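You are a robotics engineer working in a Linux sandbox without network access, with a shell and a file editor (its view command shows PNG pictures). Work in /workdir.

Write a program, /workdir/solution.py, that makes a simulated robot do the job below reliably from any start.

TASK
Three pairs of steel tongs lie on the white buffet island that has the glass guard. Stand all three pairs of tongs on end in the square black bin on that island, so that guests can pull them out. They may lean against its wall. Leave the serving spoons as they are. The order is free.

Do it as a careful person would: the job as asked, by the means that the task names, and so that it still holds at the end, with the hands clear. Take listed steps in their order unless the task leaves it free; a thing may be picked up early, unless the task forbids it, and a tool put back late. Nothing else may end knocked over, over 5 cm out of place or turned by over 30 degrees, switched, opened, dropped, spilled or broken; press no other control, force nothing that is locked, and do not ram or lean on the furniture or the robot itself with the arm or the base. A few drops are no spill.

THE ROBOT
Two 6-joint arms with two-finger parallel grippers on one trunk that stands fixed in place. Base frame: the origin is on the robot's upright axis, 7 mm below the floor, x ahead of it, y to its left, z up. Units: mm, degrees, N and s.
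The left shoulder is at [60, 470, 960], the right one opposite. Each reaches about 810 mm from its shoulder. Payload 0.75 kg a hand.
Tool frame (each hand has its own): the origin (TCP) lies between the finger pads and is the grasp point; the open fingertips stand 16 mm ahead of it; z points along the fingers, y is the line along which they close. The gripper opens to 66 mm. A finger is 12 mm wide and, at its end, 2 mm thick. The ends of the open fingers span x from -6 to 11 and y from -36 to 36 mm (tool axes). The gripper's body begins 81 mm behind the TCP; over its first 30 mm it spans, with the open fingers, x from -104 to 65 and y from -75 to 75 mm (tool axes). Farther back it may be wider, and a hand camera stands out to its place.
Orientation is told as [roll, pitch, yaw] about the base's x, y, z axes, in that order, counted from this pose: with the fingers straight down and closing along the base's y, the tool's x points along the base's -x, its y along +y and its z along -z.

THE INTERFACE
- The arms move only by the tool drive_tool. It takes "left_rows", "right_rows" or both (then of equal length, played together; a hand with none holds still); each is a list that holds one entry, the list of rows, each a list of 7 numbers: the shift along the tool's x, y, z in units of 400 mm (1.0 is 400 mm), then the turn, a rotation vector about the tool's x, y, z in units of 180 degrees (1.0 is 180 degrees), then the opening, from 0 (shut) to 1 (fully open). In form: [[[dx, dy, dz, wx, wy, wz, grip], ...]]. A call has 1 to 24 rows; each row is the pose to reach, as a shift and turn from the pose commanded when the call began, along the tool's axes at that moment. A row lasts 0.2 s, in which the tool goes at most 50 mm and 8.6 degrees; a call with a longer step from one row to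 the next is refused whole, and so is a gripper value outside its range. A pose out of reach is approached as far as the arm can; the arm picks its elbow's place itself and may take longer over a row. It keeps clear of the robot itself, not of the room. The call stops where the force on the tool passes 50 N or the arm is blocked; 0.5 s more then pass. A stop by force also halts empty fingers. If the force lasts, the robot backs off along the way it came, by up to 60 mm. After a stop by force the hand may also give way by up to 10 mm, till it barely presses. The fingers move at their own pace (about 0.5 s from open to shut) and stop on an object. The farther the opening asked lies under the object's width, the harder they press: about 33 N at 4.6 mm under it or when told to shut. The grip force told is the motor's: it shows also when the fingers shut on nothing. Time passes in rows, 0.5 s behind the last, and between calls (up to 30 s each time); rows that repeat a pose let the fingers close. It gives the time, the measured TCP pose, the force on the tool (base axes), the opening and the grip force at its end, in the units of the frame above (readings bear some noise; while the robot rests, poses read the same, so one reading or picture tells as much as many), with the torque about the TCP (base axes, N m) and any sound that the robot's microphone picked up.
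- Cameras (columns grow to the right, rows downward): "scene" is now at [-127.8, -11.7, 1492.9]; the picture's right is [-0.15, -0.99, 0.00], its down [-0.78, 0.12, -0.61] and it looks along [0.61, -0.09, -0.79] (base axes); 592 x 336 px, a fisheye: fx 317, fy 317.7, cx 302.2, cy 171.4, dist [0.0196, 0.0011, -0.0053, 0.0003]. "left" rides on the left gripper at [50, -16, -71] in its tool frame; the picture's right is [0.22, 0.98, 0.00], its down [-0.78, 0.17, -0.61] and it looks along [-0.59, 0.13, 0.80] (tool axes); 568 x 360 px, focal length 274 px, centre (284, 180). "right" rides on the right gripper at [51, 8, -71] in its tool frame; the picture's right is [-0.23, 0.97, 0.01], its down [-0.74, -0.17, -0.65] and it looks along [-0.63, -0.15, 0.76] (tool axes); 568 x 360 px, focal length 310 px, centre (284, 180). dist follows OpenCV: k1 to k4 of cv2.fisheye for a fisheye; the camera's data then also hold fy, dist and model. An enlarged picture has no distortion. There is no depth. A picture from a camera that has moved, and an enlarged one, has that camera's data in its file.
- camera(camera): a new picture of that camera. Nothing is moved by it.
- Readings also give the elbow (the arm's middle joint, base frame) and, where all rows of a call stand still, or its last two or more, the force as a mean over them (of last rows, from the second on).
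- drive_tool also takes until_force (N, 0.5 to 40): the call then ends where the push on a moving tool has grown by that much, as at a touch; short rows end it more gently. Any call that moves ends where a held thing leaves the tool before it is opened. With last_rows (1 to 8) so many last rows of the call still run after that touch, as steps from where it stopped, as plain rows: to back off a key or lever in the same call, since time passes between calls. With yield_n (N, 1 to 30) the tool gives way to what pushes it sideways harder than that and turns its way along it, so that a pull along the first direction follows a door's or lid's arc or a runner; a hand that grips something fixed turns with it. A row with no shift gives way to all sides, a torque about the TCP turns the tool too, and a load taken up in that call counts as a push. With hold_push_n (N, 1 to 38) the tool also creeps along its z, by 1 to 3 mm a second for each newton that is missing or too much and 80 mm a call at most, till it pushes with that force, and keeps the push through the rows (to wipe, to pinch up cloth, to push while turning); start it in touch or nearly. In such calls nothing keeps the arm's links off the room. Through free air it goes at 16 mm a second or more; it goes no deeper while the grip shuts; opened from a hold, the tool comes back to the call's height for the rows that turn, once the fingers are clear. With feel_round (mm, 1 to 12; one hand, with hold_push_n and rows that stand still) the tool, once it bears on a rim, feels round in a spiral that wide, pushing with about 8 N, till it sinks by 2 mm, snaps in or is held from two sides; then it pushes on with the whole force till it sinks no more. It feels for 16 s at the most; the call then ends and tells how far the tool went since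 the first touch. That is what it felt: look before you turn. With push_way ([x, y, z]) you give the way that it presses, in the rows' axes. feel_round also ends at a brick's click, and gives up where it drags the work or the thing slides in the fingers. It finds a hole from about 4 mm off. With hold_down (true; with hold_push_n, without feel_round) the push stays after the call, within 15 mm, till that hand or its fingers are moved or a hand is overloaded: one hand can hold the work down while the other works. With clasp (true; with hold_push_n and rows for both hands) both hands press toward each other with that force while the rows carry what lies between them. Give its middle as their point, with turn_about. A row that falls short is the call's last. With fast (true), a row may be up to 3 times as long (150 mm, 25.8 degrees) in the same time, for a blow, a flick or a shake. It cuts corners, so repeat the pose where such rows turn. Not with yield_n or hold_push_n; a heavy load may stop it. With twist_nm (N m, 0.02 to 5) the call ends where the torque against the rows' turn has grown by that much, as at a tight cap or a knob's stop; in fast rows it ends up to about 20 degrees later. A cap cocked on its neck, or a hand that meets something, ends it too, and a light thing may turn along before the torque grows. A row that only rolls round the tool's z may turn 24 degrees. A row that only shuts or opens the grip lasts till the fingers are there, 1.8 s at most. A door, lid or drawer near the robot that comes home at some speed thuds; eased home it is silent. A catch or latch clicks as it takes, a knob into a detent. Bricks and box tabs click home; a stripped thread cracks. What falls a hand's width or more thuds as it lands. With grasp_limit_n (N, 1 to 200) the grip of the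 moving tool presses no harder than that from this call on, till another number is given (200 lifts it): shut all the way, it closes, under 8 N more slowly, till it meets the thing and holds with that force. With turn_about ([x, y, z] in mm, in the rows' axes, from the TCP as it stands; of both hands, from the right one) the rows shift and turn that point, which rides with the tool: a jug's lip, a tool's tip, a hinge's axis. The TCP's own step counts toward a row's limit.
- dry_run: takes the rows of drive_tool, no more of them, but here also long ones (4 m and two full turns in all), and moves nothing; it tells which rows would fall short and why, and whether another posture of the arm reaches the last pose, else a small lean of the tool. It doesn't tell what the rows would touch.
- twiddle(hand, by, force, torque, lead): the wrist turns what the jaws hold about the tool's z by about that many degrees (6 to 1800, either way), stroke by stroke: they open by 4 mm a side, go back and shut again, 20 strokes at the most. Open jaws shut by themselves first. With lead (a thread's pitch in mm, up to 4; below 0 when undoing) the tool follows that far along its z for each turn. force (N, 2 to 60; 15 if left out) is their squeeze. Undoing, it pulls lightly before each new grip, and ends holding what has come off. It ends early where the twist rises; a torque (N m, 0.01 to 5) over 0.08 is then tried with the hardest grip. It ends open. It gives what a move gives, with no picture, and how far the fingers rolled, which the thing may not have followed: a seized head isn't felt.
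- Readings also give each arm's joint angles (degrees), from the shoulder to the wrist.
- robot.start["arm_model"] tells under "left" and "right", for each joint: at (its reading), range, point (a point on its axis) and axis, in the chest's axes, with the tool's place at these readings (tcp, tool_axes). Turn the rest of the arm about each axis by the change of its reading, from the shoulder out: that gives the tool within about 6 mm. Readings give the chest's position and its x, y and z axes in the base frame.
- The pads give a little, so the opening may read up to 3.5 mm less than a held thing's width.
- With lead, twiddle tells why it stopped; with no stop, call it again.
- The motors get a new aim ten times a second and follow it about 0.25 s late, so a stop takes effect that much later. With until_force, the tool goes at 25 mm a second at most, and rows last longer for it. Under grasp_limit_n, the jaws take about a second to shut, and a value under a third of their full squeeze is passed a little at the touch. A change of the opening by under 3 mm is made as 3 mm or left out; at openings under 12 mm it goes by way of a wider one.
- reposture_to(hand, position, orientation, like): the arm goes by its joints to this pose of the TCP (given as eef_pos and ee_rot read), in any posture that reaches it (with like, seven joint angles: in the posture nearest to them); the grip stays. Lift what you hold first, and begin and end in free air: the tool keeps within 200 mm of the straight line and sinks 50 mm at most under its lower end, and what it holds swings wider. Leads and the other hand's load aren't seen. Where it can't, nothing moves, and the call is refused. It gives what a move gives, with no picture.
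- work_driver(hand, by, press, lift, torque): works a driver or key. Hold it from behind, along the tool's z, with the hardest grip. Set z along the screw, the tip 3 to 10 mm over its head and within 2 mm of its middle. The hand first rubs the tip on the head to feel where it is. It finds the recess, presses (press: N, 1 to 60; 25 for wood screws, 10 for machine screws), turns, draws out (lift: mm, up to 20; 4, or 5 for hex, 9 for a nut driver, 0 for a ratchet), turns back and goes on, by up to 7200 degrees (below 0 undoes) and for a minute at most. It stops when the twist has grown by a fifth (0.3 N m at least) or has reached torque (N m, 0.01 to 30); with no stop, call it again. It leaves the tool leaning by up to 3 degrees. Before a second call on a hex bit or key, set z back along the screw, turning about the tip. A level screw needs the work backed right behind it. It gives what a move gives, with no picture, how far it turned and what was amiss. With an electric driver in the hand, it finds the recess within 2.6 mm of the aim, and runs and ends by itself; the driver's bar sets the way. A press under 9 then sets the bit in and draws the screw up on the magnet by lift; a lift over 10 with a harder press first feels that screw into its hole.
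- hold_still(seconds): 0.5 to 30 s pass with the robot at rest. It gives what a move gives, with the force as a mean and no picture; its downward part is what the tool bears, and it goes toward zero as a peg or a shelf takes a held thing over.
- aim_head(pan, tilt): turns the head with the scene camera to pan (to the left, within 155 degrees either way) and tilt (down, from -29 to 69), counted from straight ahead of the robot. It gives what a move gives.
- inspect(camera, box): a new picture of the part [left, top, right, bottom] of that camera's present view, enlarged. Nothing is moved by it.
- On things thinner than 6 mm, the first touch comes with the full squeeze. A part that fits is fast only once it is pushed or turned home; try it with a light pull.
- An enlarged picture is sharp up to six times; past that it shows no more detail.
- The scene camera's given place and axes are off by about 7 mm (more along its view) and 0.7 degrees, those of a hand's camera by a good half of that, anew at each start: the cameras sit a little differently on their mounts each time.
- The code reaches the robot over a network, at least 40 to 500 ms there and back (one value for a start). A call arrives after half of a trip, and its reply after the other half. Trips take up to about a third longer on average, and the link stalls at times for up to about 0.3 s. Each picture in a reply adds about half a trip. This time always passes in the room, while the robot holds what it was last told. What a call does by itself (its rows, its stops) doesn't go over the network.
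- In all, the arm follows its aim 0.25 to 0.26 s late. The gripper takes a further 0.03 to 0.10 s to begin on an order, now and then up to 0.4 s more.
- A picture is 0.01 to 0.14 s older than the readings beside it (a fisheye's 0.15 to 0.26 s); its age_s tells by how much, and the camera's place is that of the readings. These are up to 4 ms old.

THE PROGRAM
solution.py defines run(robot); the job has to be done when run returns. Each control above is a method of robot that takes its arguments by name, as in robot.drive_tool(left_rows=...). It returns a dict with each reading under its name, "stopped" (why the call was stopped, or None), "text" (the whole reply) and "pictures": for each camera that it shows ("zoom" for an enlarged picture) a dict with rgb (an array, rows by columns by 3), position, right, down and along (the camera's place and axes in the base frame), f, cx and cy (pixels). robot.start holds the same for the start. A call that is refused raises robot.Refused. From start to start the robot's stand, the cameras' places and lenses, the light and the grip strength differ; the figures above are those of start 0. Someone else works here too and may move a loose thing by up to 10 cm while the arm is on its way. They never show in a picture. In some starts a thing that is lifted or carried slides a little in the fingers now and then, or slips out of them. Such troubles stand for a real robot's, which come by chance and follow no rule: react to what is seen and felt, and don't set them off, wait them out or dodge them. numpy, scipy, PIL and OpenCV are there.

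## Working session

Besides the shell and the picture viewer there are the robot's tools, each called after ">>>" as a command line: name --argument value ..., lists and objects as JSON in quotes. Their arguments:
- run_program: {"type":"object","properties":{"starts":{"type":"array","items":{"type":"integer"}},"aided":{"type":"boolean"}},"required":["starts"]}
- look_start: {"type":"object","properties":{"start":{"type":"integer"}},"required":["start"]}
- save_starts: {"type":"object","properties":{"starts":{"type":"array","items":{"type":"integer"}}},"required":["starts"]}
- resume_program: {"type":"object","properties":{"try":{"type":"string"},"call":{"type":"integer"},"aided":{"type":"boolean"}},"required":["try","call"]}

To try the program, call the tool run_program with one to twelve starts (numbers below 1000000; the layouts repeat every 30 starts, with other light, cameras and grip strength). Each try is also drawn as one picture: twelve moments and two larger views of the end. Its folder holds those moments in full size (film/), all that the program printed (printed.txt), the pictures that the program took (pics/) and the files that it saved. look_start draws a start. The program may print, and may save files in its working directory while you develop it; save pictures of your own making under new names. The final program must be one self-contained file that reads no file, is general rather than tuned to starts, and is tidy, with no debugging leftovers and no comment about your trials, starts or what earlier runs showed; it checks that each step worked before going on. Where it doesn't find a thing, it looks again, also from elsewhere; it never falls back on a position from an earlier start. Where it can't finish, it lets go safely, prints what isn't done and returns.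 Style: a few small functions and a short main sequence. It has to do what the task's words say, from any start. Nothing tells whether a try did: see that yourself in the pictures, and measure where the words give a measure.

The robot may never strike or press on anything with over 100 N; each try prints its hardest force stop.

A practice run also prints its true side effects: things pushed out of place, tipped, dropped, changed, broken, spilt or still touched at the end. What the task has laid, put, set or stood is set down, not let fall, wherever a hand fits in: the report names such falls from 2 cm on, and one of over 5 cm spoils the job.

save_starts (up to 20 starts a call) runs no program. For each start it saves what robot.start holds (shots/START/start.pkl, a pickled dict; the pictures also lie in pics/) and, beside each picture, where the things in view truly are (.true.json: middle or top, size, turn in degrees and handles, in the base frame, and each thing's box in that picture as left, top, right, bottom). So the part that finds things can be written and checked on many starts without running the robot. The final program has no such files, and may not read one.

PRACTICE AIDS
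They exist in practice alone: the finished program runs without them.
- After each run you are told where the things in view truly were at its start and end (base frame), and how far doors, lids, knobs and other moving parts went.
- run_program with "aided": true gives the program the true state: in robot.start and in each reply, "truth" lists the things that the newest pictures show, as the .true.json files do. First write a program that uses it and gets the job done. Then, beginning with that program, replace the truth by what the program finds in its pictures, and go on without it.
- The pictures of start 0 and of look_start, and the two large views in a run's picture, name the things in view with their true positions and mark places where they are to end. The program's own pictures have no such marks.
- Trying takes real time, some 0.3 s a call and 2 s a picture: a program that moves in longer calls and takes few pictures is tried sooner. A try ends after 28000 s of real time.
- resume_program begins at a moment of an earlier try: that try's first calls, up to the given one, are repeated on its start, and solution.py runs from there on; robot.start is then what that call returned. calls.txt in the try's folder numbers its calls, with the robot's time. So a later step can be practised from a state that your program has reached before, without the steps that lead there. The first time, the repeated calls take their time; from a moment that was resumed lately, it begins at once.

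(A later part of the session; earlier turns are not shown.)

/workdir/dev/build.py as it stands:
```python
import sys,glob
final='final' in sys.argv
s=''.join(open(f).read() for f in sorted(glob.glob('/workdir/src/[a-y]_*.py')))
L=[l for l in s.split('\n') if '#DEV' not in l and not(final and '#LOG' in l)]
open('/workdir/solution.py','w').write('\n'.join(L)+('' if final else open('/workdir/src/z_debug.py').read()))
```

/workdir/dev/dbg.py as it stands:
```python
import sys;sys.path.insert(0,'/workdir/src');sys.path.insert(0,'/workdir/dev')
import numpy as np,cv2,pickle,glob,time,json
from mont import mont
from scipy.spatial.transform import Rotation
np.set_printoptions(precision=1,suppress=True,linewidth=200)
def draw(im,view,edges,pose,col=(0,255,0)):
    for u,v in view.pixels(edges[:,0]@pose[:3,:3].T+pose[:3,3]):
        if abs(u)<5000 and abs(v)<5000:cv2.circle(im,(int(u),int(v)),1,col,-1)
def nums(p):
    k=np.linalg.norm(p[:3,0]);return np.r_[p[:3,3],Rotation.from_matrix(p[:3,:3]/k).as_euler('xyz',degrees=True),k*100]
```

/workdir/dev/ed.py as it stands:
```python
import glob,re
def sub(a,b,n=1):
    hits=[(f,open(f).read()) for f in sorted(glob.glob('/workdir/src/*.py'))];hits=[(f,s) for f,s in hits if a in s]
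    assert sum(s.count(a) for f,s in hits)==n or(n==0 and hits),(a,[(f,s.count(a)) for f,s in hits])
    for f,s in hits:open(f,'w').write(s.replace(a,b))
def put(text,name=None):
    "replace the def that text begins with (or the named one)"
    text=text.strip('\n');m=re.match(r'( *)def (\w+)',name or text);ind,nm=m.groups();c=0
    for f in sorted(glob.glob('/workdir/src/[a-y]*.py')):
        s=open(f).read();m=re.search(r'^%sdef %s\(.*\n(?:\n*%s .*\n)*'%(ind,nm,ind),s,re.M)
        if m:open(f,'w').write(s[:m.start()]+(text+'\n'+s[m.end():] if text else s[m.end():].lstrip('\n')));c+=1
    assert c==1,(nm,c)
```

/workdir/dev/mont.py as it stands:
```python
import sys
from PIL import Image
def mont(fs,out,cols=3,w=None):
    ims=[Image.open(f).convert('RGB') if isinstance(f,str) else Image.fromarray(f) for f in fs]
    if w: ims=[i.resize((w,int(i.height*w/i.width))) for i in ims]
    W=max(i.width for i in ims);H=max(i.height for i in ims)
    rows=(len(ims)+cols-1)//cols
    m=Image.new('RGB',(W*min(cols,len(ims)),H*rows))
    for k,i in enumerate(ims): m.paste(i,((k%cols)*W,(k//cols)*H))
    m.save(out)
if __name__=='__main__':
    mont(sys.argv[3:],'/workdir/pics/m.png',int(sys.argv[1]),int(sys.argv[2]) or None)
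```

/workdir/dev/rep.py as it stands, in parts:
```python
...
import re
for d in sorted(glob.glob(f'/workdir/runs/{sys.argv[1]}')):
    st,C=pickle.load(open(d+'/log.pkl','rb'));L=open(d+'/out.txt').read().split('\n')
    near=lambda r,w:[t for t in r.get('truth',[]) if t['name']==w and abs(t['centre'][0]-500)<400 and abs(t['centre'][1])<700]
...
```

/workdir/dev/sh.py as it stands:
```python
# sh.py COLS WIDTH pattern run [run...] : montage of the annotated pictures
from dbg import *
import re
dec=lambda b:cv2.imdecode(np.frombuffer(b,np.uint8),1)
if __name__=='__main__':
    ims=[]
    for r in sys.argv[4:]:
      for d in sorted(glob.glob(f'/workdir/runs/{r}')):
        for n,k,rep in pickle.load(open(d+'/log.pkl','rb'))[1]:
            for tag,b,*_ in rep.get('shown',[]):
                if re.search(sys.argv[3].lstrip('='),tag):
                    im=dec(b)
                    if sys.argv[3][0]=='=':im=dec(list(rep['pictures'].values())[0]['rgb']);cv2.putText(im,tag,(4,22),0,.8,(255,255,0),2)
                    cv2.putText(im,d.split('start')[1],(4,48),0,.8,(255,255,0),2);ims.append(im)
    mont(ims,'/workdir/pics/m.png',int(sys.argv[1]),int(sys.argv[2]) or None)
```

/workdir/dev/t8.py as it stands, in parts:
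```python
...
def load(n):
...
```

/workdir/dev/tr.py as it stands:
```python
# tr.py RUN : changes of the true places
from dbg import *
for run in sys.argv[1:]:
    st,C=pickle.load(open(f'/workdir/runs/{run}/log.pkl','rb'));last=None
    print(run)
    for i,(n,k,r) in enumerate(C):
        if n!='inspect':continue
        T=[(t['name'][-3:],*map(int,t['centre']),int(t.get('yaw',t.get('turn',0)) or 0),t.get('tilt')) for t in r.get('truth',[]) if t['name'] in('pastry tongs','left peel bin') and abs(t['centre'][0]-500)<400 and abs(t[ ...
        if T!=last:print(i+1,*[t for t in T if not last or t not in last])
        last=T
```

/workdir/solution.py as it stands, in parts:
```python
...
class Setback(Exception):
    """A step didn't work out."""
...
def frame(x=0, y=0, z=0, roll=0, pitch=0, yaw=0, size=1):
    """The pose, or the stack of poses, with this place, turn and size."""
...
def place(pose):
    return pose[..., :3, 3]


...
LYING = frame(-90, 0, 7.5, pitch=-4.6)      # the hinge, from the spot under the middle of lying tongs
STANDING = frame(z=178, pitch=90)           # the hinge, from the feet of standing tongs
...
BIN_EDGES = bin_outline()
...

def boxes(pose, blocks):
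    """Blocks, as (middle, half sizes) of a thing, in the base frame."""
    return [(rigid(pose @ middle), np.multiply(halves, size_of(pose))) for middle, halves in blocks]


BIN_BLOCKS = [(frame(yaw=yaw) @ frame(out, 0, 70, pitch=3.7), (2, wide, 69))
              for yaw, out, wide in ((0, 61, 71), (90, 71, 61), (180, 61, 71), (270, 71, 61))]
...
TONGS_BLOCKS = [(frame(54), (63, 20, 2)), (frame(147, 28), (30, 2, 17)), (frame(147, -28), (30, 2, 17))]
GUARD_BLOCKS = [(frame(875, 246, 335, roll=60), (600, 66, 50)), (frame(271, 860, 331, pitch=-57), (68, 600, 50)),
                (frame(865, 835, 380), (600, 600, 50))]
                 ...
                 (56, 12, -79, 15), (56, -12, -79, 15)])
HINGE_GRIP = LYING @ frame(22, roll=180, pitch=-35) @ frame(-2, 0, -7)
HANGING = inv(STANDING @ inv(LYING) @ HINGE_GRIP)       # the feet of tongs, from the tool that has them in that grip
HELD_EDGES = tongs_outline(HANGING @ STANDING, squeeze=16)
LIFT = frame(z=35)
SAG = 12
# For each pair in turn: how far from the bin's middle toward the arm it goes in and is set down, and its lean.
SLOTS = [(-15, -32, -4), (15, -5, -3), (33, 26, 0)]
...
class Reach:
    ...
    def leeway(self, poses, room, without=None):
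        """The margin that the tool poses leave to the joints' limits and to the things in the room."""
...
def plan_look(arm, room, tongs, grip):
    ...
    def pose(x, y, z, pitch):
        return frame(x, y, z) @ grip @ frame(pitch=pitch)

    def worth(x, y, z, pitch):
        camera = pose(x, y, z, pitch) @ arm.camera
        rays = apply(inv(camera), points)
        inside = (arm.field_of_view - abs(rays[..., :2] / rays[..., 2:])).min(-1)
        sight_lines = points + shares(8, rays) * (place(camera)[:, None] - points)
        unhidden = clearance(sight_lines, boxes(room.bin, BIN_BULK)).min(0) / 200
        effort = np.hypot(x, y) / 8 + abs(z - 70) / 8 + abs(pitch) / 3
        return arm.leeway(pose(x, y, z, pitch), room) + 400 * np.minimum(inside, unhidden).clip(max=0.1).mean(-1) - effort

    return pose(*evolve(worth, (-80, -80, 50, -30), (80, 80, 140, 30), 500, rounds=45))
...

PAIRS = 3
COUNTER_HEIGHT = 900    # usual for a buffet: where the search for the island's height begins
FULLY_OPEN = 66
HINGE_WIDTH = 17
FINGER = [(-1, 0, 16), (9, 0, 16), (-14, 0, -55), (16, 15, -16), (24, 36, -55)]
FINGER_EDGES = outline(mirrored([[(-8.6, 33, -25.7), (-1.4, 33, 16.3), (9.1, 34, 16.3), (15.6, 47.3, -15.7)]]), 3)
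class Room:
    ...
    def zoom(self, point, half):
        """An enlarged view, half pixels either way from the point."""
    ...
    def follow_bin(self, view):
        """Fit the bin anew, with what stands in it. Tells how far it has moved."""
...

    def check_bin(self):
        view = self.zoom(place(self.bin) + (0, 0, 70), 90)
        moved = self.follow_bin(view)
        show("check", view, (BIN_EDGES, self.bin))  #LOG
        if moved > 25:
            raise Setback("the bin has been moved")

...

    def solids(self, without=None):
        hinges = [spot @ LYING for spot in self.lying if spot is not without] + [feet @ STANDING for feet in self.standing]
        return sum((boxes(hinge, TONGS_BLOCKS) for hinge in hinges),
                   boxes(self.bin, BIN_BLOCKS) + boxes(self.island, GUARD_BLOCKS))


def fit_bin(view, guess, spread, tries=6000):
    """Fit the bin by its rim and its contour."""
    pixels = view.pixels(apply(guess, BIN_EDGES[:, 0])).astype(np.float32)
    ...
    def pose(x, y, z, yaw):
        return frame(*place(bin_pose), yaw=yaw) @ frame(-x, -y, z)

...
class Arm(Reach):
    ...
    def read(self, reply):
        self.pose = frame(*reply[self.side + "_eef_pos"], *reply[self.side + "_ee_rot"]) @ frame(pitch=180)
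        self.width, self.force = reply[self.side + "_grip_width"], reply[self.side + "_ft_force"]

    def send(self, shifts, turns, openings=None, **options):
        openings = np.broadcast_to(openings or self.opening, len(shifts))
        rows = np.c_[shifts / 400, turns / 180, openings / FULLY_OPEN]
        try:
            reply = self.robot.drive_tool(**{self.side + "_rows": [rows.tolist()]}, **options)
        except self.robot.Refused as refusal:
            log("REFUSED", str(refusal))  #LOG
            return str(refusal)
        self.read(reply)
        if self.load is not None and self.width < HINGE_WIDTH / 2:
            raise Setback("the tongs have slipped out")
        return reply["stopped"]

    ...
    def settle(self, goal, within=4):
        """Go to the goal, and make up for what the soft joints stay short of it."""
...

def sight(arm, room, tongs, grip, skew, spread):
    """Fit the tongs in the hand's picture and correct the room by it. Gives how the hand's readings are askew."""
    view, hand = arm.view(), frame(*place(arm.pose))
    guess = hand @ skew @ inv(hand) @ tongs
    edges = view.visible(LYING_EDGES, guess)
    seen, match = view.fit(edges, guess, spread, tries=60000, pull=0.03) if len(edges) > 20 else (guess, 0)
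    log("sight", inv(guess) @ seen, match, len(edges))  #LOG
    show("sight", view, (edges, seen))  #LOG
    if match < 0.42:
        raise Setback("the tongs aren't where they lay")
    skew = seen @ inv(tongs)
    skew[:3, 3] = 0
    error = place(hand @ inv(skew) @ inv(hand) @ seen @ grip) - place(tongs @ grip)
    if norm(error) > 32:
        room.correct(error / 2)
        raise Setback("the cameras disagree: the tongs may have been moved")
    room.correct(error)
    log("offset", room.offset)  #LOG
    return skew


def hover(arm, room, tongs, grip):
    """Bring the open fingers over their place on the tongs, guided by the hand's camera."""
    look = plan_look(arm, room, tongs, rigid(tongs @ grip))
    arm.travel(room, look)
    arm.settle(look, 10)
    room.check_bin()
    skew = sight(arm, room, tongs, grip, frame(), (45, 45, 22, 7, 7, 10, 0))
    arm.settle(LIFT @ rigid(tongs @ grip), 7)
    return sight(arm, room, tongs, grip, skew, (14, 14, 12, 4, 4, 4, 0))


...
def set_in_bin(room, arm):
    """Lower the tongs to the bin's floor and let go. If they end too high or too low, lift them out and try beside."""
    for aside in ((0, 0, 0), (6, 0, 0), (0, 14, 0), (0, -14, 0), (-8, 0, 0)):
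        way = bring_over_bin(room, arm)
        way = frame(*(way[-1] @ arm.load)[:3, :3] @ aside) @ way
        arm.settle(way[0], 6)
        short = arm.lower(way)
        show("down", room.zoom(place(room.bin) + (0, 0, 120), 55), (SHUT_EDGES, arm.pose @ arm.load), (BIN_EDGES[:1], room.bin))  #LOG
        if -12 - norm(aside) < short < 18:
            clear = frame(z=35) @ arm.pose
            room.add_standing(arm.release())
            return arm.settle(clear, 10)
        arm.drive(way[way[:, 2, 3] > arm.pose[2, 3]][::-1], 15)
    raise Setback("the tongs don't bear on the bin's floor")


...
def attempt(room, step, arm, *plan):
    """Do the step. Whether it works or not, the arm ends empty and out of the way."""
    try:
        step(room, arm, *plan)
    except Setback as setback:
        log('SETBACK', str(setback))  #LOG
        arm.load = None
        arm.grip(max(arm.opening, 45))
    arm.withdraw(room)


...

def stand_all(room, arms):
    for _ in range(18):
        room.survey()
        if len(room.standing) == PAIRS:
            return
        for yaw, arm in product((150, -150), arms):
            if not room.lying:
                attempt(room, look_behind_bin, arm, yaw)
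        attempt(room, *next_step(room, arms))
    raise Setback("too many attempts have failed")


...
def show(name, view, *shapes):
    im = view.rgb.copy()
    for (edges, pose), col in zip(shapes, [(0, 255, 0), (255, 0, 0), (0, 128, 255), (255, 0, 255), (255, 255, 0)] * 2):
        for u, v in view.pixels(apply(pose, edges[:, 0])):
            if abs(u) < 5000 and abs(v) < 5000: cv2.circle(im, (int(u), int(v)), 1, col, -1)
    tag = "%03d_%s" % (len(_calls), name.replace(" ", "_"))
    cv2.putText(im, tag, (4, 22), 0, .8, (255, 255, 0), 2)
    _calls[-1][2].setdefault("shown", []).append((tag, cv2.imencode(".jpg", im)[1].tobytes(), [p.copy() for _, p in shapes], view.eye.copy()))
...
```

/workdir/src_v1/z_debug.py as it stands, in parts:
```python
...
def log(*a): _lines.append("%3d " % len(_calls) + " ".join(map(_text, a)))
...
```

>>> run_program --starts '[43,73,103,24,25,54,55,67]' --aided true

```text
start 43: the program ran to its end; ended at 423 s after 237 calls; force stops 0; side effects: none; picture: runs/018_start43/film.png
truly, at the start (base frame, mm): pastry tongs middle [493.0, -46.0, 906.0], turned 4.0 degrees; left peel bin middle [506.0, -200.0, 958.0], turned -81.0 degrees; pastry tongs middle [599.0, -72.0, 906.0], turned 5.0 degrees; pastry tongs middle [687.0, -175.0, 906.0], turned 5.0 degrees; tongs arm middle [530.0, -27.0, 907.0], turned to -0.0 degrees (shut 0.0, open 16.0)
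truly, at the end (base frame, mm): pastry tongs middle [533.0, -189.0, 981.0], turned 94.0 degrees; left peel bin middle [493.0, -185.0, 958.0], turned -75.0 degrees; pastry tongs middle [507.0, -189.0, 982.0], turned 94.0 degrees; pastry tongs middle [481.0, -207.0, 981.0], turned 99.0 degrees; tongs arm middle [475.0, -169.0, 964.0], turned to -0.0 degrees (shut 0.0, open 16.0); tongs arm middle [505.0, -155.0, 964.0], turned to 3.1 degrees (shut 0.0, open 16.0); tongs arm middle [531.0, -151.0, 964.0], turned to -0.0 degrees (shut 0.0, open 16.0)
truly, parts that move: tongs arm turns from 0 (shut) to 16 (open) degrees: -0 at the start, -0 to -0 on the way, -0 at the end; tongs arm turns from 0 (shut) to 16 (open) degrees: -0 at the start, -0 to -0 on the way, -0 at the end; tongs arm turns from 0 (shut) to 16 (open) degrees: -0 at the start, -0 to -0 on the way, -0 at the end; tongs arm turns from 0 (shut) to 16 (open) degrees: -0 at the start, -0 to -0 on the way, -0 at the end; tongs arm turns from 0 (shut) to 16 (open) degrees: -0 at the start, -0 to -0 on the way, -0 at the end; tongs arm turns from 0 (shut) to 16 (open) degrees: -0 at the start, -0 to -0 on the way, -0 at the end; tongs arm turns from 0 (shut) to 16 (open) degrees: -0 at the start, -0 to -0 on the way, -0 at the end; tongs arm turns from 0 (shut) to 16 (open) degrees: -0 at the start, -0 to -0 on the way, -0 at the end

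start 73: the program ran to its end; ended at 456 s after 221 calls; force stops 0; side effects: none; picture: runs/018_start73/film.png
truly, at the start (base frame, mm): pastry tongs middle [492.0, -46.0, 906.0], turned 4.0 degrees; left peel bin middle [506.0, -200.0, 958.0], turned -81.0 degrees; pastry tongs middle [606.0, -71.0, 906.0], turned 3.0 degrees; pastry tongs middle [692.0, -175.0, 906.0], turned 4.0 degrees; tongs arm middle [529.0, -27.0, 907.0], turned to -0.0 degrees (shut 0.0, open 16.0)
truly, at the end (base frame, mm): pastry tongs middle [514.0, -176.0, 981.0], turned 68.0 degrees; left peel bin middle [493.0, -185.0, 958.0], turned -75.0 degrees; pastry tongs middle [501.0, -203.0, 981.0], turned 91.0 degrees; pastry tongs middle [479.0, -201.0, 982.0], turned 92.0 degrees; tongs arm middle [478.0, -168.0, 965.0], turned to 3.1 degrees (shut 0.0, open 16.0); tongs arm middle [500.0, -164.0, 964.0], turned to -0.0 degrees (shut 0.0, open 16.0)
truly, parts that move: tongs arm turns from 0 (shut) to 16 (open) degrees: -0 at the start, -0 to -0 on the way, -0 at the end; tongs arm turns from 0 (shut) to 16 (open) degrees: -0 at the start, -0 to -0 on the way, -0 at the end; tongs arm turns from 0 (shut) to 16 (open) degrees: -0 at the start, -0 to -0 on the way, -0 at the end; tongs arm turns from 0 (shut) to 16 (open) degrees: -0 at the start, -0 to -0 on the way, -0 at the end; tongs arm turns from 0 (shut) to 16 (open) degrees: -0 at the start, -0 to -0 on the way, -0 at the end; tongs arm turns from 0 (shut) to 16 (open) degrees: -0 at the start, -0 to -0 on the way, -0 at the end; tongs arm turns from 0 (shut) to 16 (open) degrees: -0 at the start, -0 to -0 on the way, -0 at the end; tongs arm turns from 0 (shut) to 16 (open) degrees: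 -0 at the start, -0 to -0 on the way, -0 at the end

start 103: the program ran to its end; ended at 586 s after 286 calls; force stops 0; side effects: none; picture: runs/018_start103/film.png
truly, at the start (base frame, mm): pastry tongs middle [485.0, -47.0, 906.0], turned 5.0 degrees; left peel bin middle [506.0, -200.0, 958.0], turned -81.0 degrees; pastry tongs middle [606.0, -71.0, 906.0], turned 3.0 degrees; pastry tongs middle [688.0, -175.0, 906.0], turned 5.0 degrees; tongs arm middle [522.0, -27.0, 907.0], turned to -0.0 degrees (shut 0.0, open 16.0)
truly, at the end (base frame, mm): pastry tongs middle [543.0, -199.0, 981.0], turned 105.0 degrees; left peel bin middle [495.0, -191.0, 958.0], turned -79.0 degrees; pastry tongs middle [500.0, -208.0, 981.0], turned 91.0 degrees; pastry tongs middle [464.0, -206.0, 981.0], turned 89.0 degrees; tongs arm middle [464.0, -168.0, 964.0], turned to -0.0 degrees (shut 0.0, open 16.0); tongs arm middle [500.0, -170.0, 964.0], turned to -0.0 degrees (shut 0.0, open 16.0); tongs arm middle [533.0, -162.0, 964.0], turned to -0.0 degrees (shut 0.0, open 16.0)
truly, parts that move: tongs arm turns from 0 (shut) to 16 (open) degrees: -0 at the start, -0 to -0 on the way, -0 at the end; tongs arm turns from 0 (shut) to 16 (open) degrees: -0 at the start, -0 to -0 on the way, -0 at the end; tongs arm turns from 0 (shut) to 16 (open) degrees: -0 at the start, -0 to -0 on the way, -0 at the end; tongs arm turns from 0 (shut) to 16 (open) degrees: -0 at the start, -0 to -0 on the way, -0 at the end; tongs arm turns from 0 (shut) to 16 (open) degrees: 0 at the start, 0 to 0 on the way, 0 at the end; tongs arm turns from 0 (shut) to 16 (open) degrees: -0 at the start, -0 to -0 on the way, -0 at the end; tongs arm turns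 from 0 (shut) to 16 (open) degrees: -0 at the start, -0 to -0 on the way, -0 at the end; tongs arm turns from 0 (shut) to 16 (open) degrees: -0 at the start, -0 to -0 on the way, -0 at the end

start 24: the program ran to its end; ended at 331 s after 184 calls; force stops 0; side effects: none; picture: runs/018_start24/film.png
truly, at the start (base frame, mm): pastry tongs middle [449.0, 85.0, 918.0], turned 43.0 degrees; left peel bin middle [548.0, -17.0, 966.0], turned -60.0 degrees; pastry tongs middle [535.0, 141.0, 918.0], turned 42.0 degrees; pastry tongs middle [669.0, 115.0, 918.0], turned 42.0 degrees; tongs arm middle [464.0, 120.0, 919.0], turned to -0.0 degrees (shut 0.0, open 16.0); tongs arm middle [551.0, 176.0, 919.0], turned to -0.0 degrees (shut 0.0, open 16.0)
truly, at the end (base frame, mm): pastry tongs middle [575.0, -10.0, 987.0], turned 120.0 degrees; left peel bin middle [548.0, -17.0, 966.0], turned -60.0 degrees; pastry tongs middle [557.0, -18.0, 988.0], turned 120.0 degrees; pastry tongs middle [531.0, -30.0, 988.0], turned 119.0 degrees
truly, parts that move: tongs arm turns from 0 (shut) to 16 (open) degrees: -0 at the start, -0 to -0 on the way, -0 at the end; tongs arm turns from 0 (shut) to 16 (open) degrees: -0 at the start, -0 to -0 on the way, -0 at the end; tongs arm turns from 0 (shut) to 16 (open) degrees: -0 at the start, -0 to -0 on the way, -0 at the end; tongs arm turns from 0 (shut) to 16 (open) degrees: -0 at the start, -0 to -0 on the way, -0 at the end; tongs arm turns from 0 (shut) to 16 (open) degrees: -0 at the start, -0 to -0 on the way, -0 at the end; tongs arm turns from 0 (shut) to 16 (open) degrees: -0 at the start, -0 to -0 on the way, -0 at the end; tongs arm turns from 0 (shut) to 16 (open) degrees: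 -0 at the start, -0 to -0 on the way, -0 at the end; tongs arm turns from 0 (shut) to 16 (open) degrees: -0 at the start, -0 to -0 on the way, -0 at the end

start 25: the program ran to its end; ended at 394 s after 183 calls; force stops 0; side effects: none; picture: runs/018_start25/film.png
truly, at the start (base frame, mm): pastry tongs middle [405.0, 123.0, 919.0], turned 50.0 degrees; left peel bin middle [529.0, 38.0, 968.0], turned -45.0 degrees; pastry tongs middle [491.0, 195.0, 919.0], turned 50.0 degrees; pastry tongs middle [627.0, 185.0, 919.0], turned 50.0 degrees; tongs arm middle [416.0, 161.0, 920.0], turned to -0.0 degrees (shut 0.0, open 16.0); tongs arm middle [502.0, 233.0, 920.0], turned to -0.0 degrees (shut 0.0, open 16.0)
truly, at the end (base frame, mm): pastry tongs middle [557.0, 44.0, 990.0], turned 131.0 degrees; left peel bin middle [529.0, 38.0, 968.0], turned -45.0 degrees; pastry tongs middle [537.0, 30.0, 990.0], turned 131.0 degrees; pastry tongs middle [518.0, 16.0, 991.0], turned 131.0 degrees
truly, parts that move: tongs arm turns from 0 (shut) to 16 (open) degrees: -0 at the start, -0 to -0 on the way, -0 at the end; tongs arm turns from 0 (shut) to 16 (open) degrees: -0 at the start, -0 to -0 on the way, -0 at the end; tongs arm turns from 0 (shut) to 16 (open) degrees: -0 at the start, -0 to -0 on the way, -0 at the end; tongs arm turns from 0 (shut) to 16 (open) degrees: -0 at the start, -0 to -0 on the way, -0 at the end; tongs arm turns from 0 (shut) to 16 (open) degrees: -0 at the start, -0 to -0 on the way, -0 at the end; tongs arm turns from 0 (shut) to 16 (open) degrees: -0 at the start, -0 to -0 on the way, -0 at the end; tongs arm turns from 0 (shut) to 16 (open) degrees: -0 at the start, -0 to -0 on the way,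 -0 at the end; tongs arm turns from 0 (shut) to 16 (open) degrees: -0 at the start, -0 to -0 on the way, -0 at the end

start 54: the program ran to its end; ended at 328 s after 185 calls; force stops 0; side effects: none; picture: runs/018_start54/film.png
truly, at the start (base frame, mm): pastry tongs middle [449.0, 85.0, 918.0], turned 43.0 degrees; left peel bin middle [548.0, -17.0, 966.0], turned -60.0 degrees; pastry tongs middle [533.0, 140.0, 918.0], turned 43.0 degrees; pastry tongs middle [667.0, 114.0, 918.0], turned 43.0 degrees
truly, at the end (base frame, mm): pastry tongs middle [564.0, -7.0, 987.0], turned 83.0 degrees; left peel bin middle [548.0, -17.0, 966.0], turned -60.0 degrees; pastry tongs middle [558.0, -28.0, 987.0], turned 112.0 degrees; pastry tongs middle [532.0, -37.0, 988.0], turned 115.0 degrees
truly, parts that move: tongs arm turns from 0 (shut) to 16 (open) degrees: -0 at the start, -0 to -0 on the way, -0 at the end; tongs arm turns from 0 (shut) to 16 (open) degrees: -0 at the start, -0 to -0 on the way, -0 at the end; tongs arm turns from 0 (shut) to 16 (open) degrees: -0 at the start, -0 to -0 on the way, -0 at the end; tongs arm turns from 0 (shut) to 16 (open) degrees: -0 at the start, -0 to -0 on the way, -0 at the end; tongs arm turns from 0 (shut) to 16 (open) degrees: -0 at the start, -0 to -0 on the way, -0 at the end; tongs arm turns from 0 (shut) to 16 (open) degrees: -0 at the start, -0 to -0 on the way, -0 at the end; tongs arm turns from 0 (shut) to 16 (open) degrees: -0 at the start, -0 to -0 on the way, -0 at the end; tongs arm turns from 0 (shut) to 16 (open) degrees: -0 at the start, -0 to -0 on the way, -0 at the end

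start 55: the program ran to its end; ended at 383 s after 184 calls; force stops 0; side effects: none; picture: runs/018_start55/film.png
truly, at the start (base frame, mm): pastry tongs middle [407.0, 125.0, 919.0], turned 50.0 degrees; left peel bin middle [529.0, 38.0, 968.0], turned -45.0 degrees; pastry tongs middle [492.0, 196.0, 919.0], turned 50.0 degrees; pastry tongs middle [628.0, 187.0, 919.0], turned 50.0 degrees; tongs arm middle [418.0, 163.0, 920.0], turned to -0.0 degrees (shut 0.0, open 16.0); tongs arm middle [503.0, 233.0, 920.0], turned to -0.0 degrees (shut 0.0, open 16.0)
truly, at the end (base frame, mm): pastry tongs middle [558.0, 46.0, 990.0], turned 134.0 degrees; left peel bin middle [529.0, 38.0, 968.0], turned -45.0 degrees; pastry tongs middle [544.0, 37.0, 990.0], turned 134.0 degrees; pastry tongs middle [519.0, 12.0, 990.0], turned 135.0 degrees
truly, parts that move: tongs arm turns from 0 (shut) to 16 (open) degrees: -0 at the start, -0 to -0 on the way, -0 at the end; tongs arm turns from 0 (shut) to 16 (open) degrees: -0 at the start, -0 to -0 on the way, -0 at the end; tongs arm turns from 0 (shut) to 16 (open) degrees: -0 at the start, -0 to -0 on the way, -0 at the end; tongs arm turns from 0 (shut) to 16 (open) degrees: -0 at the start, -0 to -0 on the way, -0 at the end; tongs arm turns from 0 (shut) to 16 (open) degrees: -0 at the start, -0 to -0 on the way, -0 at the end; tongs arm turns from 0 (shut) to 16 (open) degrees: -0 at the start, -0 to -0 on the way, -0 at the end; tongs arm turns from 0 (shut) to 16 (open) degrees: -0 at the start, -0 to -0 on the way, -0 at the end; tongs arm turns from 0 (shut) to 16 (open) degrees: -0 at the start, -0 to -0 on the way, -0 at the end

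start 67: the program ran to its end; ended at 408 s after 211 calls; force stops 0; side effects: none; picture: runs/018_start67/film.png
truly, at the start (base frame, mm): pastry tongs middle [435.0, -211.0, 919.0], turned 2.0 degrees; left peel bin middle [426.0, -371.0, 972.0], turned -92.0 degrees; pastry tongs middle [520.0, -250.0, 919.0], turned 2.0 degrees; pastry tongs middle [606.0, -357.0, 919.0], turned 2.0 degrees; tongs arm middle [473.0, -192.0, 921.0], turned to -0.0 degrees (shut 0.0, open 16.0)
truly, at the end (base frame, mm): pastry tongs middle [462.0, -464.0, 996.0], turned 97.0 degrees; left peel bin middle [425.0, -447.0, 972.0], turned -91.0 degrees; pastry tongs middle [436.0, -465.0, 996.0], turned 98.0 degrees; pastry tongs middle [401.0, -460.0, 996.0], turned 96.0 degrees; tongs arm middle [397.0, -421.0, 979.0], turned to -0.0 degrees (shut 0.0, open 16.0); tongs arm middle [432.0, -432.0, 979.0], turned to 3.1 degrees (shut 0.0, open 16.0); tongs arm middle [458.0, -425.0, 979.0], turned to -0.0 degrees (shut 0.0, open 16.0)
truly, parts that move: tongs arm turns from 0 (shut) to 16 (open) degrees: -0 at the start, -0 to -0 on the way, -0 at the end; tongs arm turns from 0 (shut) to 16 (open) degrees: -0 at the start, -0 to -0 on the way, -0 at the end; tongs arm turns from 0 (shut) to 16 (open) degrees: -0 at the start, -0 to -0 on the way, -0 at the end; tongs arm turns from 0 (shut) to 16 (open) degrees: -0 at the start, -0 to -0 on the way, -0 at the end; tongs arm turns from 0 (shut) to 16 (open) degrees: -0 at the start, -0 to -0 on the way, -0 at the end; tongs arm turns from 0 (shut) to 16 (open) degrees: -0 at the start, -0 to -0 on the way, -0 at the end; tongs arm turns from 0 (shut) to 16 (open) degrees: -0 at the start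, -0 to -0 on the way, -0 at the end; tongs arm turns from 0 (shut) to 16 (open) degrees: -0 at the start, -0 to -0 on the way, -0 at the end
```

```bash
cd /workdir/dev; python3 rep.py '018_*'; for s in 43 73 103; do grep 'shift plan right' ../runs/018_start$s/out.txt | tail -2 | head -1; done; cat > st.py <<'EOF'
# st.py GLOB : where each pair stood when let go, along and across the line to the arm (unit size)
from dbg import *
for d in sorted(glob.glob(f'/workdir/runs/{sys.argv[1]}')):
    st,C=pickle.load(open(d+'/log.pkl','rb'));o=[]
    for i,(n,k,r) in enumerate(C):
        for tag,_,P,_ in r.get('shown',[]):
            if 'down' not in tag:continue
            T=r['truth'];b=[t for t in T if t['name']=='left peel bin'][0];feet,B=P;s=np.linalg.norm(feet[:3,0]);ax=feet[:2,0]/np.linalg.norm(feet[:2,0])
            ts=sorted(((np.subtract(t['centre'],b['centre'])[:2]@ax/s,t['tilt']) for t in T if t['name']=='pastry tongs' and t['centre'][2]>b['centre'][2]))
            mid=(feet@[0,0,92,1])[:3]
            o.append('est %d true %s'%((mid-B[:3,3])[:2]@ax/s,' '.join('%d/%d'%t for t in ts)))
    print(d[-8:],' | '.join(o))
EOF
python3 st.py '018_*'
```

```text
018_start103 286 tilts [0, 0, 0] bin moves [(196, 14), (208, 2)] min: bin 0.27 sight 0.58 hand 1.15 looks 3 lowers 12
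      29 bin [511 -194 880 0 0 101 92] 0.70 moved 19
     211 bin [503 -189 894 0 0 104 92] 0.64 moved 14
     212 search right [563 -262 1087 180 -40 -9 100] 28
     241 search right [559 -259 1086 180 -40 -9 100] 28
018_start24 184 tilts [0, 2, 3] bin moves [] min: bin 0.32 sight 0.65 hand 1.08 looks 3 lowers 9
      14 bin [547 -25 917 0 0 120 86] 0.73 moved 18
018_start25 183 tilts [0, 1, 2] bin moves [] min: bin 0.45 sight 0.63 hand 1.0 looks 3 lowers 9
018_start43 237 tilts [0, 2, 0] bin moves [(175, 19)] min: bin 0.36 sight 0.59 hand 1.15 looks 3 lowers 11
     196 bin [488 -179 889 0 0 106 94] 0.72 moved 20
018_start54 185 tilts [0, 0, 2] bin moves [] min: bin 0.51 sight 0.66 hand 1.17 looks 3 lowers 9
018_start55 184 tilts [0, 1, 0] bin moves [] min: bin 0.37 sight 0.69 hand 1.09 looks 3 lowers 9
018_start67 211 tilts [0, 2, 0] bin moves [(9, 76)] min: bin 0.44 sight 0.72 hand 1.26 looks 3 lowers 9
      10 bin [417 -462 909 0 0 89 96] 0.55 moved 77
      10 SETBACK the bin has been moved
018_start73 221 tilts [0, 0, 3] bin moves [(168, 19)] min: bin 0.5 sight 0.65 hand 1.07 looks 3 lowers 11
     185 bin [493 -180 892 0 0 105 92] 0.61 moved 19
171 shift plan right [-1 33 62 -51 -77 12 -43 1] [2 22]
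164 shift plan right [-1 33 61 -51 -59 11 -37 0] [2 19]
192 shift plan right [1 24 51 46 119 200 -112 -1] [-15 1]
start103 est -42 true -47/9 | est -9 true -50/0 -3/11 | est 23 true -50/0 -5/0 32/9
_start24 est -43 true -34/11 | est -9 true -31/0 -9/6 | est 23 true -32/0 -10/2 21/9
_start25 est -38 true -31/8 | est -4 true -34/0 -9/6 | est 24 true -32/0 -4/2 23/6
_start43 est -41 true -40/10 | est -10 true -44/0 -13/9 | est 25 true -47/0 -16/2 20/8
_start54 est -40 true -38/8 | est -5 true -40/0 -4/9 | est 24 true -21/0 -3/0 25/9
_start55 est -41 true -33/7 | est -11 true -34/0 -9/7 | est 24 true -29/0 -11/1 28/8
_start67 est -43 true -35/8 | est -11 true -35/0 -8/9 | est 23 true -34/0 -7/2 26/7
_start73 est -39 true -39/9 | est -11 true -43/0 -3/9 | est 23 true -22/0 -8/0 16/9
```

```bash
cd /workdir/dev; awk '$1>=190 && $1<=246' ../runs/018_start103/out.txt | grep -vE 'creep|settled|travel|offset|stand plan' | cut -c1-110; python3 tr.py 018_start103 | tail -6;  python3 sh.py 4 390 '^(19[0-9]|2[0-4][0-9])_(survey|search)' 018_start103
```

```text
192 bin [510 -192 901 0 0 101 92] 0.67 moved 0.63
192 lying [313 273 0 0 0 -179 92] 0.46
192 lying [383 283 0 0 0 -114 91] 0.25
192 direct [-183]
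192 shift plan right [-1 30 62 -52 -34 18 -32 1] [-4 16]
192 direct [-937]
192 shift plan right [1 24 51 46 119 200 -112 -1] [-15 1]
194 bin [511 -192 901 0 0 101 92] 0.66 moved 0.37
195 sight [-13 2 -7 3 2 -3 100] 0.81 179
197 sight [3 -3 -4 0 0 0 100] 0.84 111
200 width 1.9
205 lowered [2 1 10]
211 bin [503 -189 894 0 0 104 92] 0.64 moved 14
211 lying [364 258 0 0 0 160 92] 0.32
212 bin [504 -190 894 0 0 105 91] 0.60 moved 1.61
212 lying [366 260 0 0 0 161 91] 0.26
212 search right [563 -262 1087 180 -40 -9 100] 28
215 lying [374 264 0 0 0 158 95] 0.76
215 lying [377 252 0 0 0 160 89] 0.28
218 direct [-16]
218 shift plan right [-1 2 42 -49 -4 -8 -22 2] [6 23]
221 bin [503 -189 894 0 0 104 92] 0.64 moved 1.50
222 sight [0 8 -5 2 2 1 100] 0.72 124
224 sight [0 3 -1 3 0 0 100] 0.90 77
227 width 5.1
234 lowered [0 1 0]
240 bin [499 -184 892 0 0 104 92] 0.65 moved 0.52
240 lying [369 263 0 0 0 -110 92] 0.24
241 bin [501 -186 892 0 0 105 91] 0.60 moved 3
241 lying [347 234 0 0 0 71 93] 0.24
241 search right [559 -259 1086 180 -40 -9 100] 28
244 lying [398 256 0 0 0 130 95] 0.72
244 lying [353 99 0 0 0 108 90] 0.29
191 ('ngs', 509, -216, 981, 89, 0)
210 ('ngs', 543, -199, 981, 105, 0) ('bin', 495, -191, 958, -79, 0) ('ngs', 500, -208, 981, 91, 0) ('ngs', 679, -223, 906, -15, 95)
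239 ('ngs', 673, -236, 906, -43, 95)
265 ('ngs', 457, -187, 1157, 91, 8)
279 ('ngs', 464, -195, 982, 87, 9)
285 ('ngs', 464, -206, 981, 89, 0)
```

View /workdir/pics/m.png

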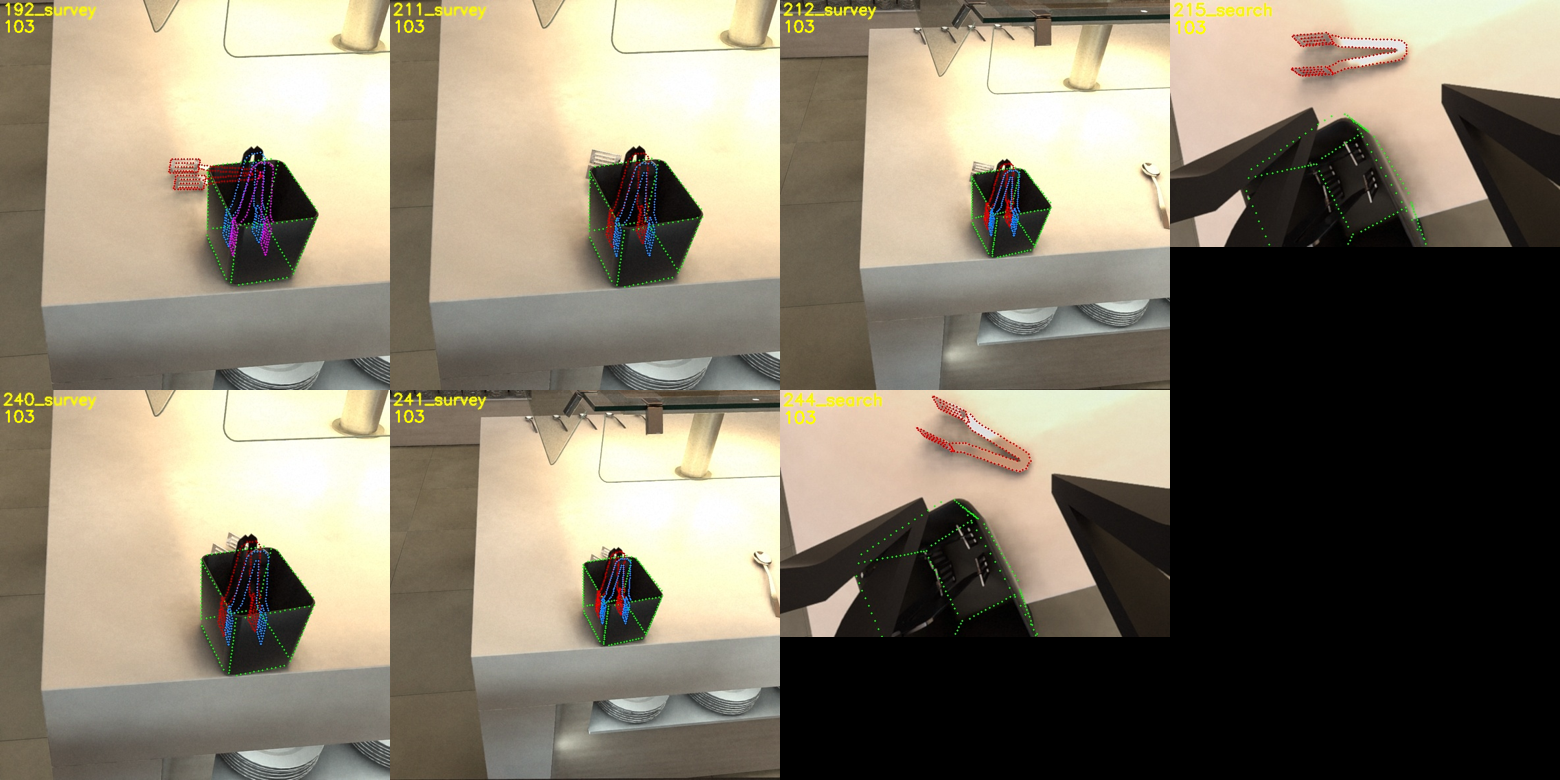

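```bash
cd /workdir/dev; cp -r ../src ../src_v2; cat > /tmp/e3.py <<'EOF'
from ed import *
put('''
    def bin_has_moved(self):
        view = self.zoom(place(self.bin) + (0, 0, 70), 90)
        show("check", view, (BIN_EDGES, self.bin))  #LOG
        return self.follow_bin(view) > 25
''','    def check_bin')
sub('''    room.check_bin()
''','''    if room.bin_has_moved():
        raise Setback("the bin has been moved")
''')
sub("if -12 - norm(aside) < short < 18:","if -12 - norm(aside) < short < 18 and not room.bin_has_moved():")
sub('''            return arm.settle(clear, 10)
''','''            arm.settle(clear, 10)
            return
''')
sub('''        log('SETBACK', str(setback))  #LOG
''','''        log('SETBACK', str(setback))  #LOG
        print(f"A step has to be done again: {setback}.")
''')
EOF
python3 - < /tmp/e3.py && python3 build.py final && python3 -c "import solution" && wc -l ../solution.py && awk 'length>120{print NR": "$0}' ../solution.py; python3 -m pyflakes ../solution.py 2>&1 | head; python3 - <<'EOF'
import ast,re
s=open('/workdir/solution.py').read();t=ast.parse(s)
for n in ast.walk(t):
    if isinstance(n,ast.FunctionDef):
        if len(re.findall(r'\b%s\b'%n.name,s))<2:print('unused',n.name)
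        if n.end_lineno-n.lineno>18:print('long',n.name,n.end_lineno-n.lineno)
for n in t.body:
    if isinstance(n,ast.Assign) and len(re.findall(r'\b%s\b'%n.targets[0].id,s))<2:print('unused',n.targets[0].id)
EOF
```

```text
861 ../solution.py
362:         return arm.leeway(pose(x, y, z, pitch), room) + 400 * np.minimum(inside, unhidden).clip(max=0.1).mean(-1) - effort
488:         hinges = [spot @ LYING for spot in self.lying if spot is not without] + [feet @ STANDING for feet in self.standing]
python3.13: No module named pyflakes
long plan_shift 26
long plan_stand 24
long plan_travel 22
unused run
```

```bash
cd /workdir/dev; cat > /tmp/e4.py <<'EOF'
from ed import *
sub('''        effort = np.hypot(x, y) / 8 + abs(z - 70) / 8 + abs(pitch) / 3
        return arm.leeway(pose(x, y, z, pitch), room) + 400 * np.minimum(inside, unhidden).clip(max=0.1).mean(-1) - effort
''','''        shown = np.minimum(inside, unhidden).clip(max=0.1).mean(-1)
        effort = np.hypot(x, y) / 8 + abs(z - 70) / 8 + abs(pitch) / 3
        return arm.leeway(pose(x, y, z, pitch), room) + 400 * shown - effort
''')
put('''
    def solids(self, without=None):
        """The boxes that an arm has to keep off, but for those of one lying pair."""
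        hinges = [spot @ LYING for spot in self.lying if spot is not without]
        hinges += [feet @ STANDING for feet in self.standing]
        tongs = [box for hinge in hinges for box in boxes(hinge, TONGS_BLOCKS)]
        return tongs + boxes(self.bin, BIN_BLOCKS) + boxes(self.island, GUARD_BLOCKS)
''')
sub('''def boxes(pose, blocks):
''','''# ---------------------------------------------------------------- planning

def boxes(pose, blocks):
''')
sub('''
PAIRS = 3
''','''

# ---------------------------------------------------------------- the room and the arms

PAIRS = 3
''')
sub('''def sight(arm, room,''','''# ---------------------------------------------------------------- the steps

def sight(arm, room,''')
sub('''def stand_all(room, arms):
''','''# ---------------------------------------------------------------- the job

def stand_all(room, arms):
    """Look, take the next step, and look again, till no pair is left on the island."""
''')
sub('''LIFT = frame(z=35)
SAG = 12
''','''LIFT = frame(z=35)
SAG = 12    # how far a moving tool may hang below its way
''')
sub('''HINGE_WIDTH = 17
''','''HINGE_WIDTH = 17        # of tongs that are squeezed shut
''')
sub('''HINGE_GRIP = LYING @ frame(22, roll=180, pitch=-35) @ frame(-2, 0, -7)
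HANGING = inv(STANDING @ inv(LYING) @ HINGE_GRIP)       # the feet of tongs, from the tool that has them in that grip
''','''HINGE_GRIP = LYING @ frame(22, roll=180, pitch=-35) @ frame(-2, 0, -7)      # the tool, from the spot of lying tongs
HANGING = inv(STANDING @ inv(LYING) @ HINGE_GRIP)       # the feet of tongs, from the tool that has them in that grip
''')
sub('''    def send(self, shifts, turns, openings=None, **options):
''','''    def send(self, shifts, turns, openings=None, **options):
        """Play these rows, and check that a load is still held. Tells why, if the arm was stopped."""
''')
EOF
python3 - < /tmp/e4.py && python3 build.py final && python3 -c "import solution" && awk 'length>120{print NR": "$0}' ../solution.py; grep -n -B3 -A2 -- '^# ------' ../solution.py | cut -c1-80 | sed -n 20,60p; grep -nE 'log\(|show\(|truth|open\(' ../solution.py
```

```text
133-UNSEEN = (0, 0, 0.2)    # what counts for an edge that is hidden or outside 
--
205-        return pose, self.match(edges, pose[None])[0]
206-
207-
208:# ---------------------------------------------------------------- planning
209-
210-def boxes(pose, blocks):
--
392-    return way(*genes)
393-
394-
395:# ---------------------------------------------------------------- the room 
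396-
397-PAIRS = 3
--
658-        self.drive(plan_travel(self, room, self.home))
659-
660-
661:# ---------------------------------------------------------------- the steps
662-
663-def sight(arm, room, tongs, grip, skew, spread):
--
848-        room.spot_tongs(view)
849-
850-
851:# ---------------------------------------------------------------- the job
852-
853-def stand_all(room, arms):
511:    grey = np.log(view.rgb.mean(2) + 20)
```

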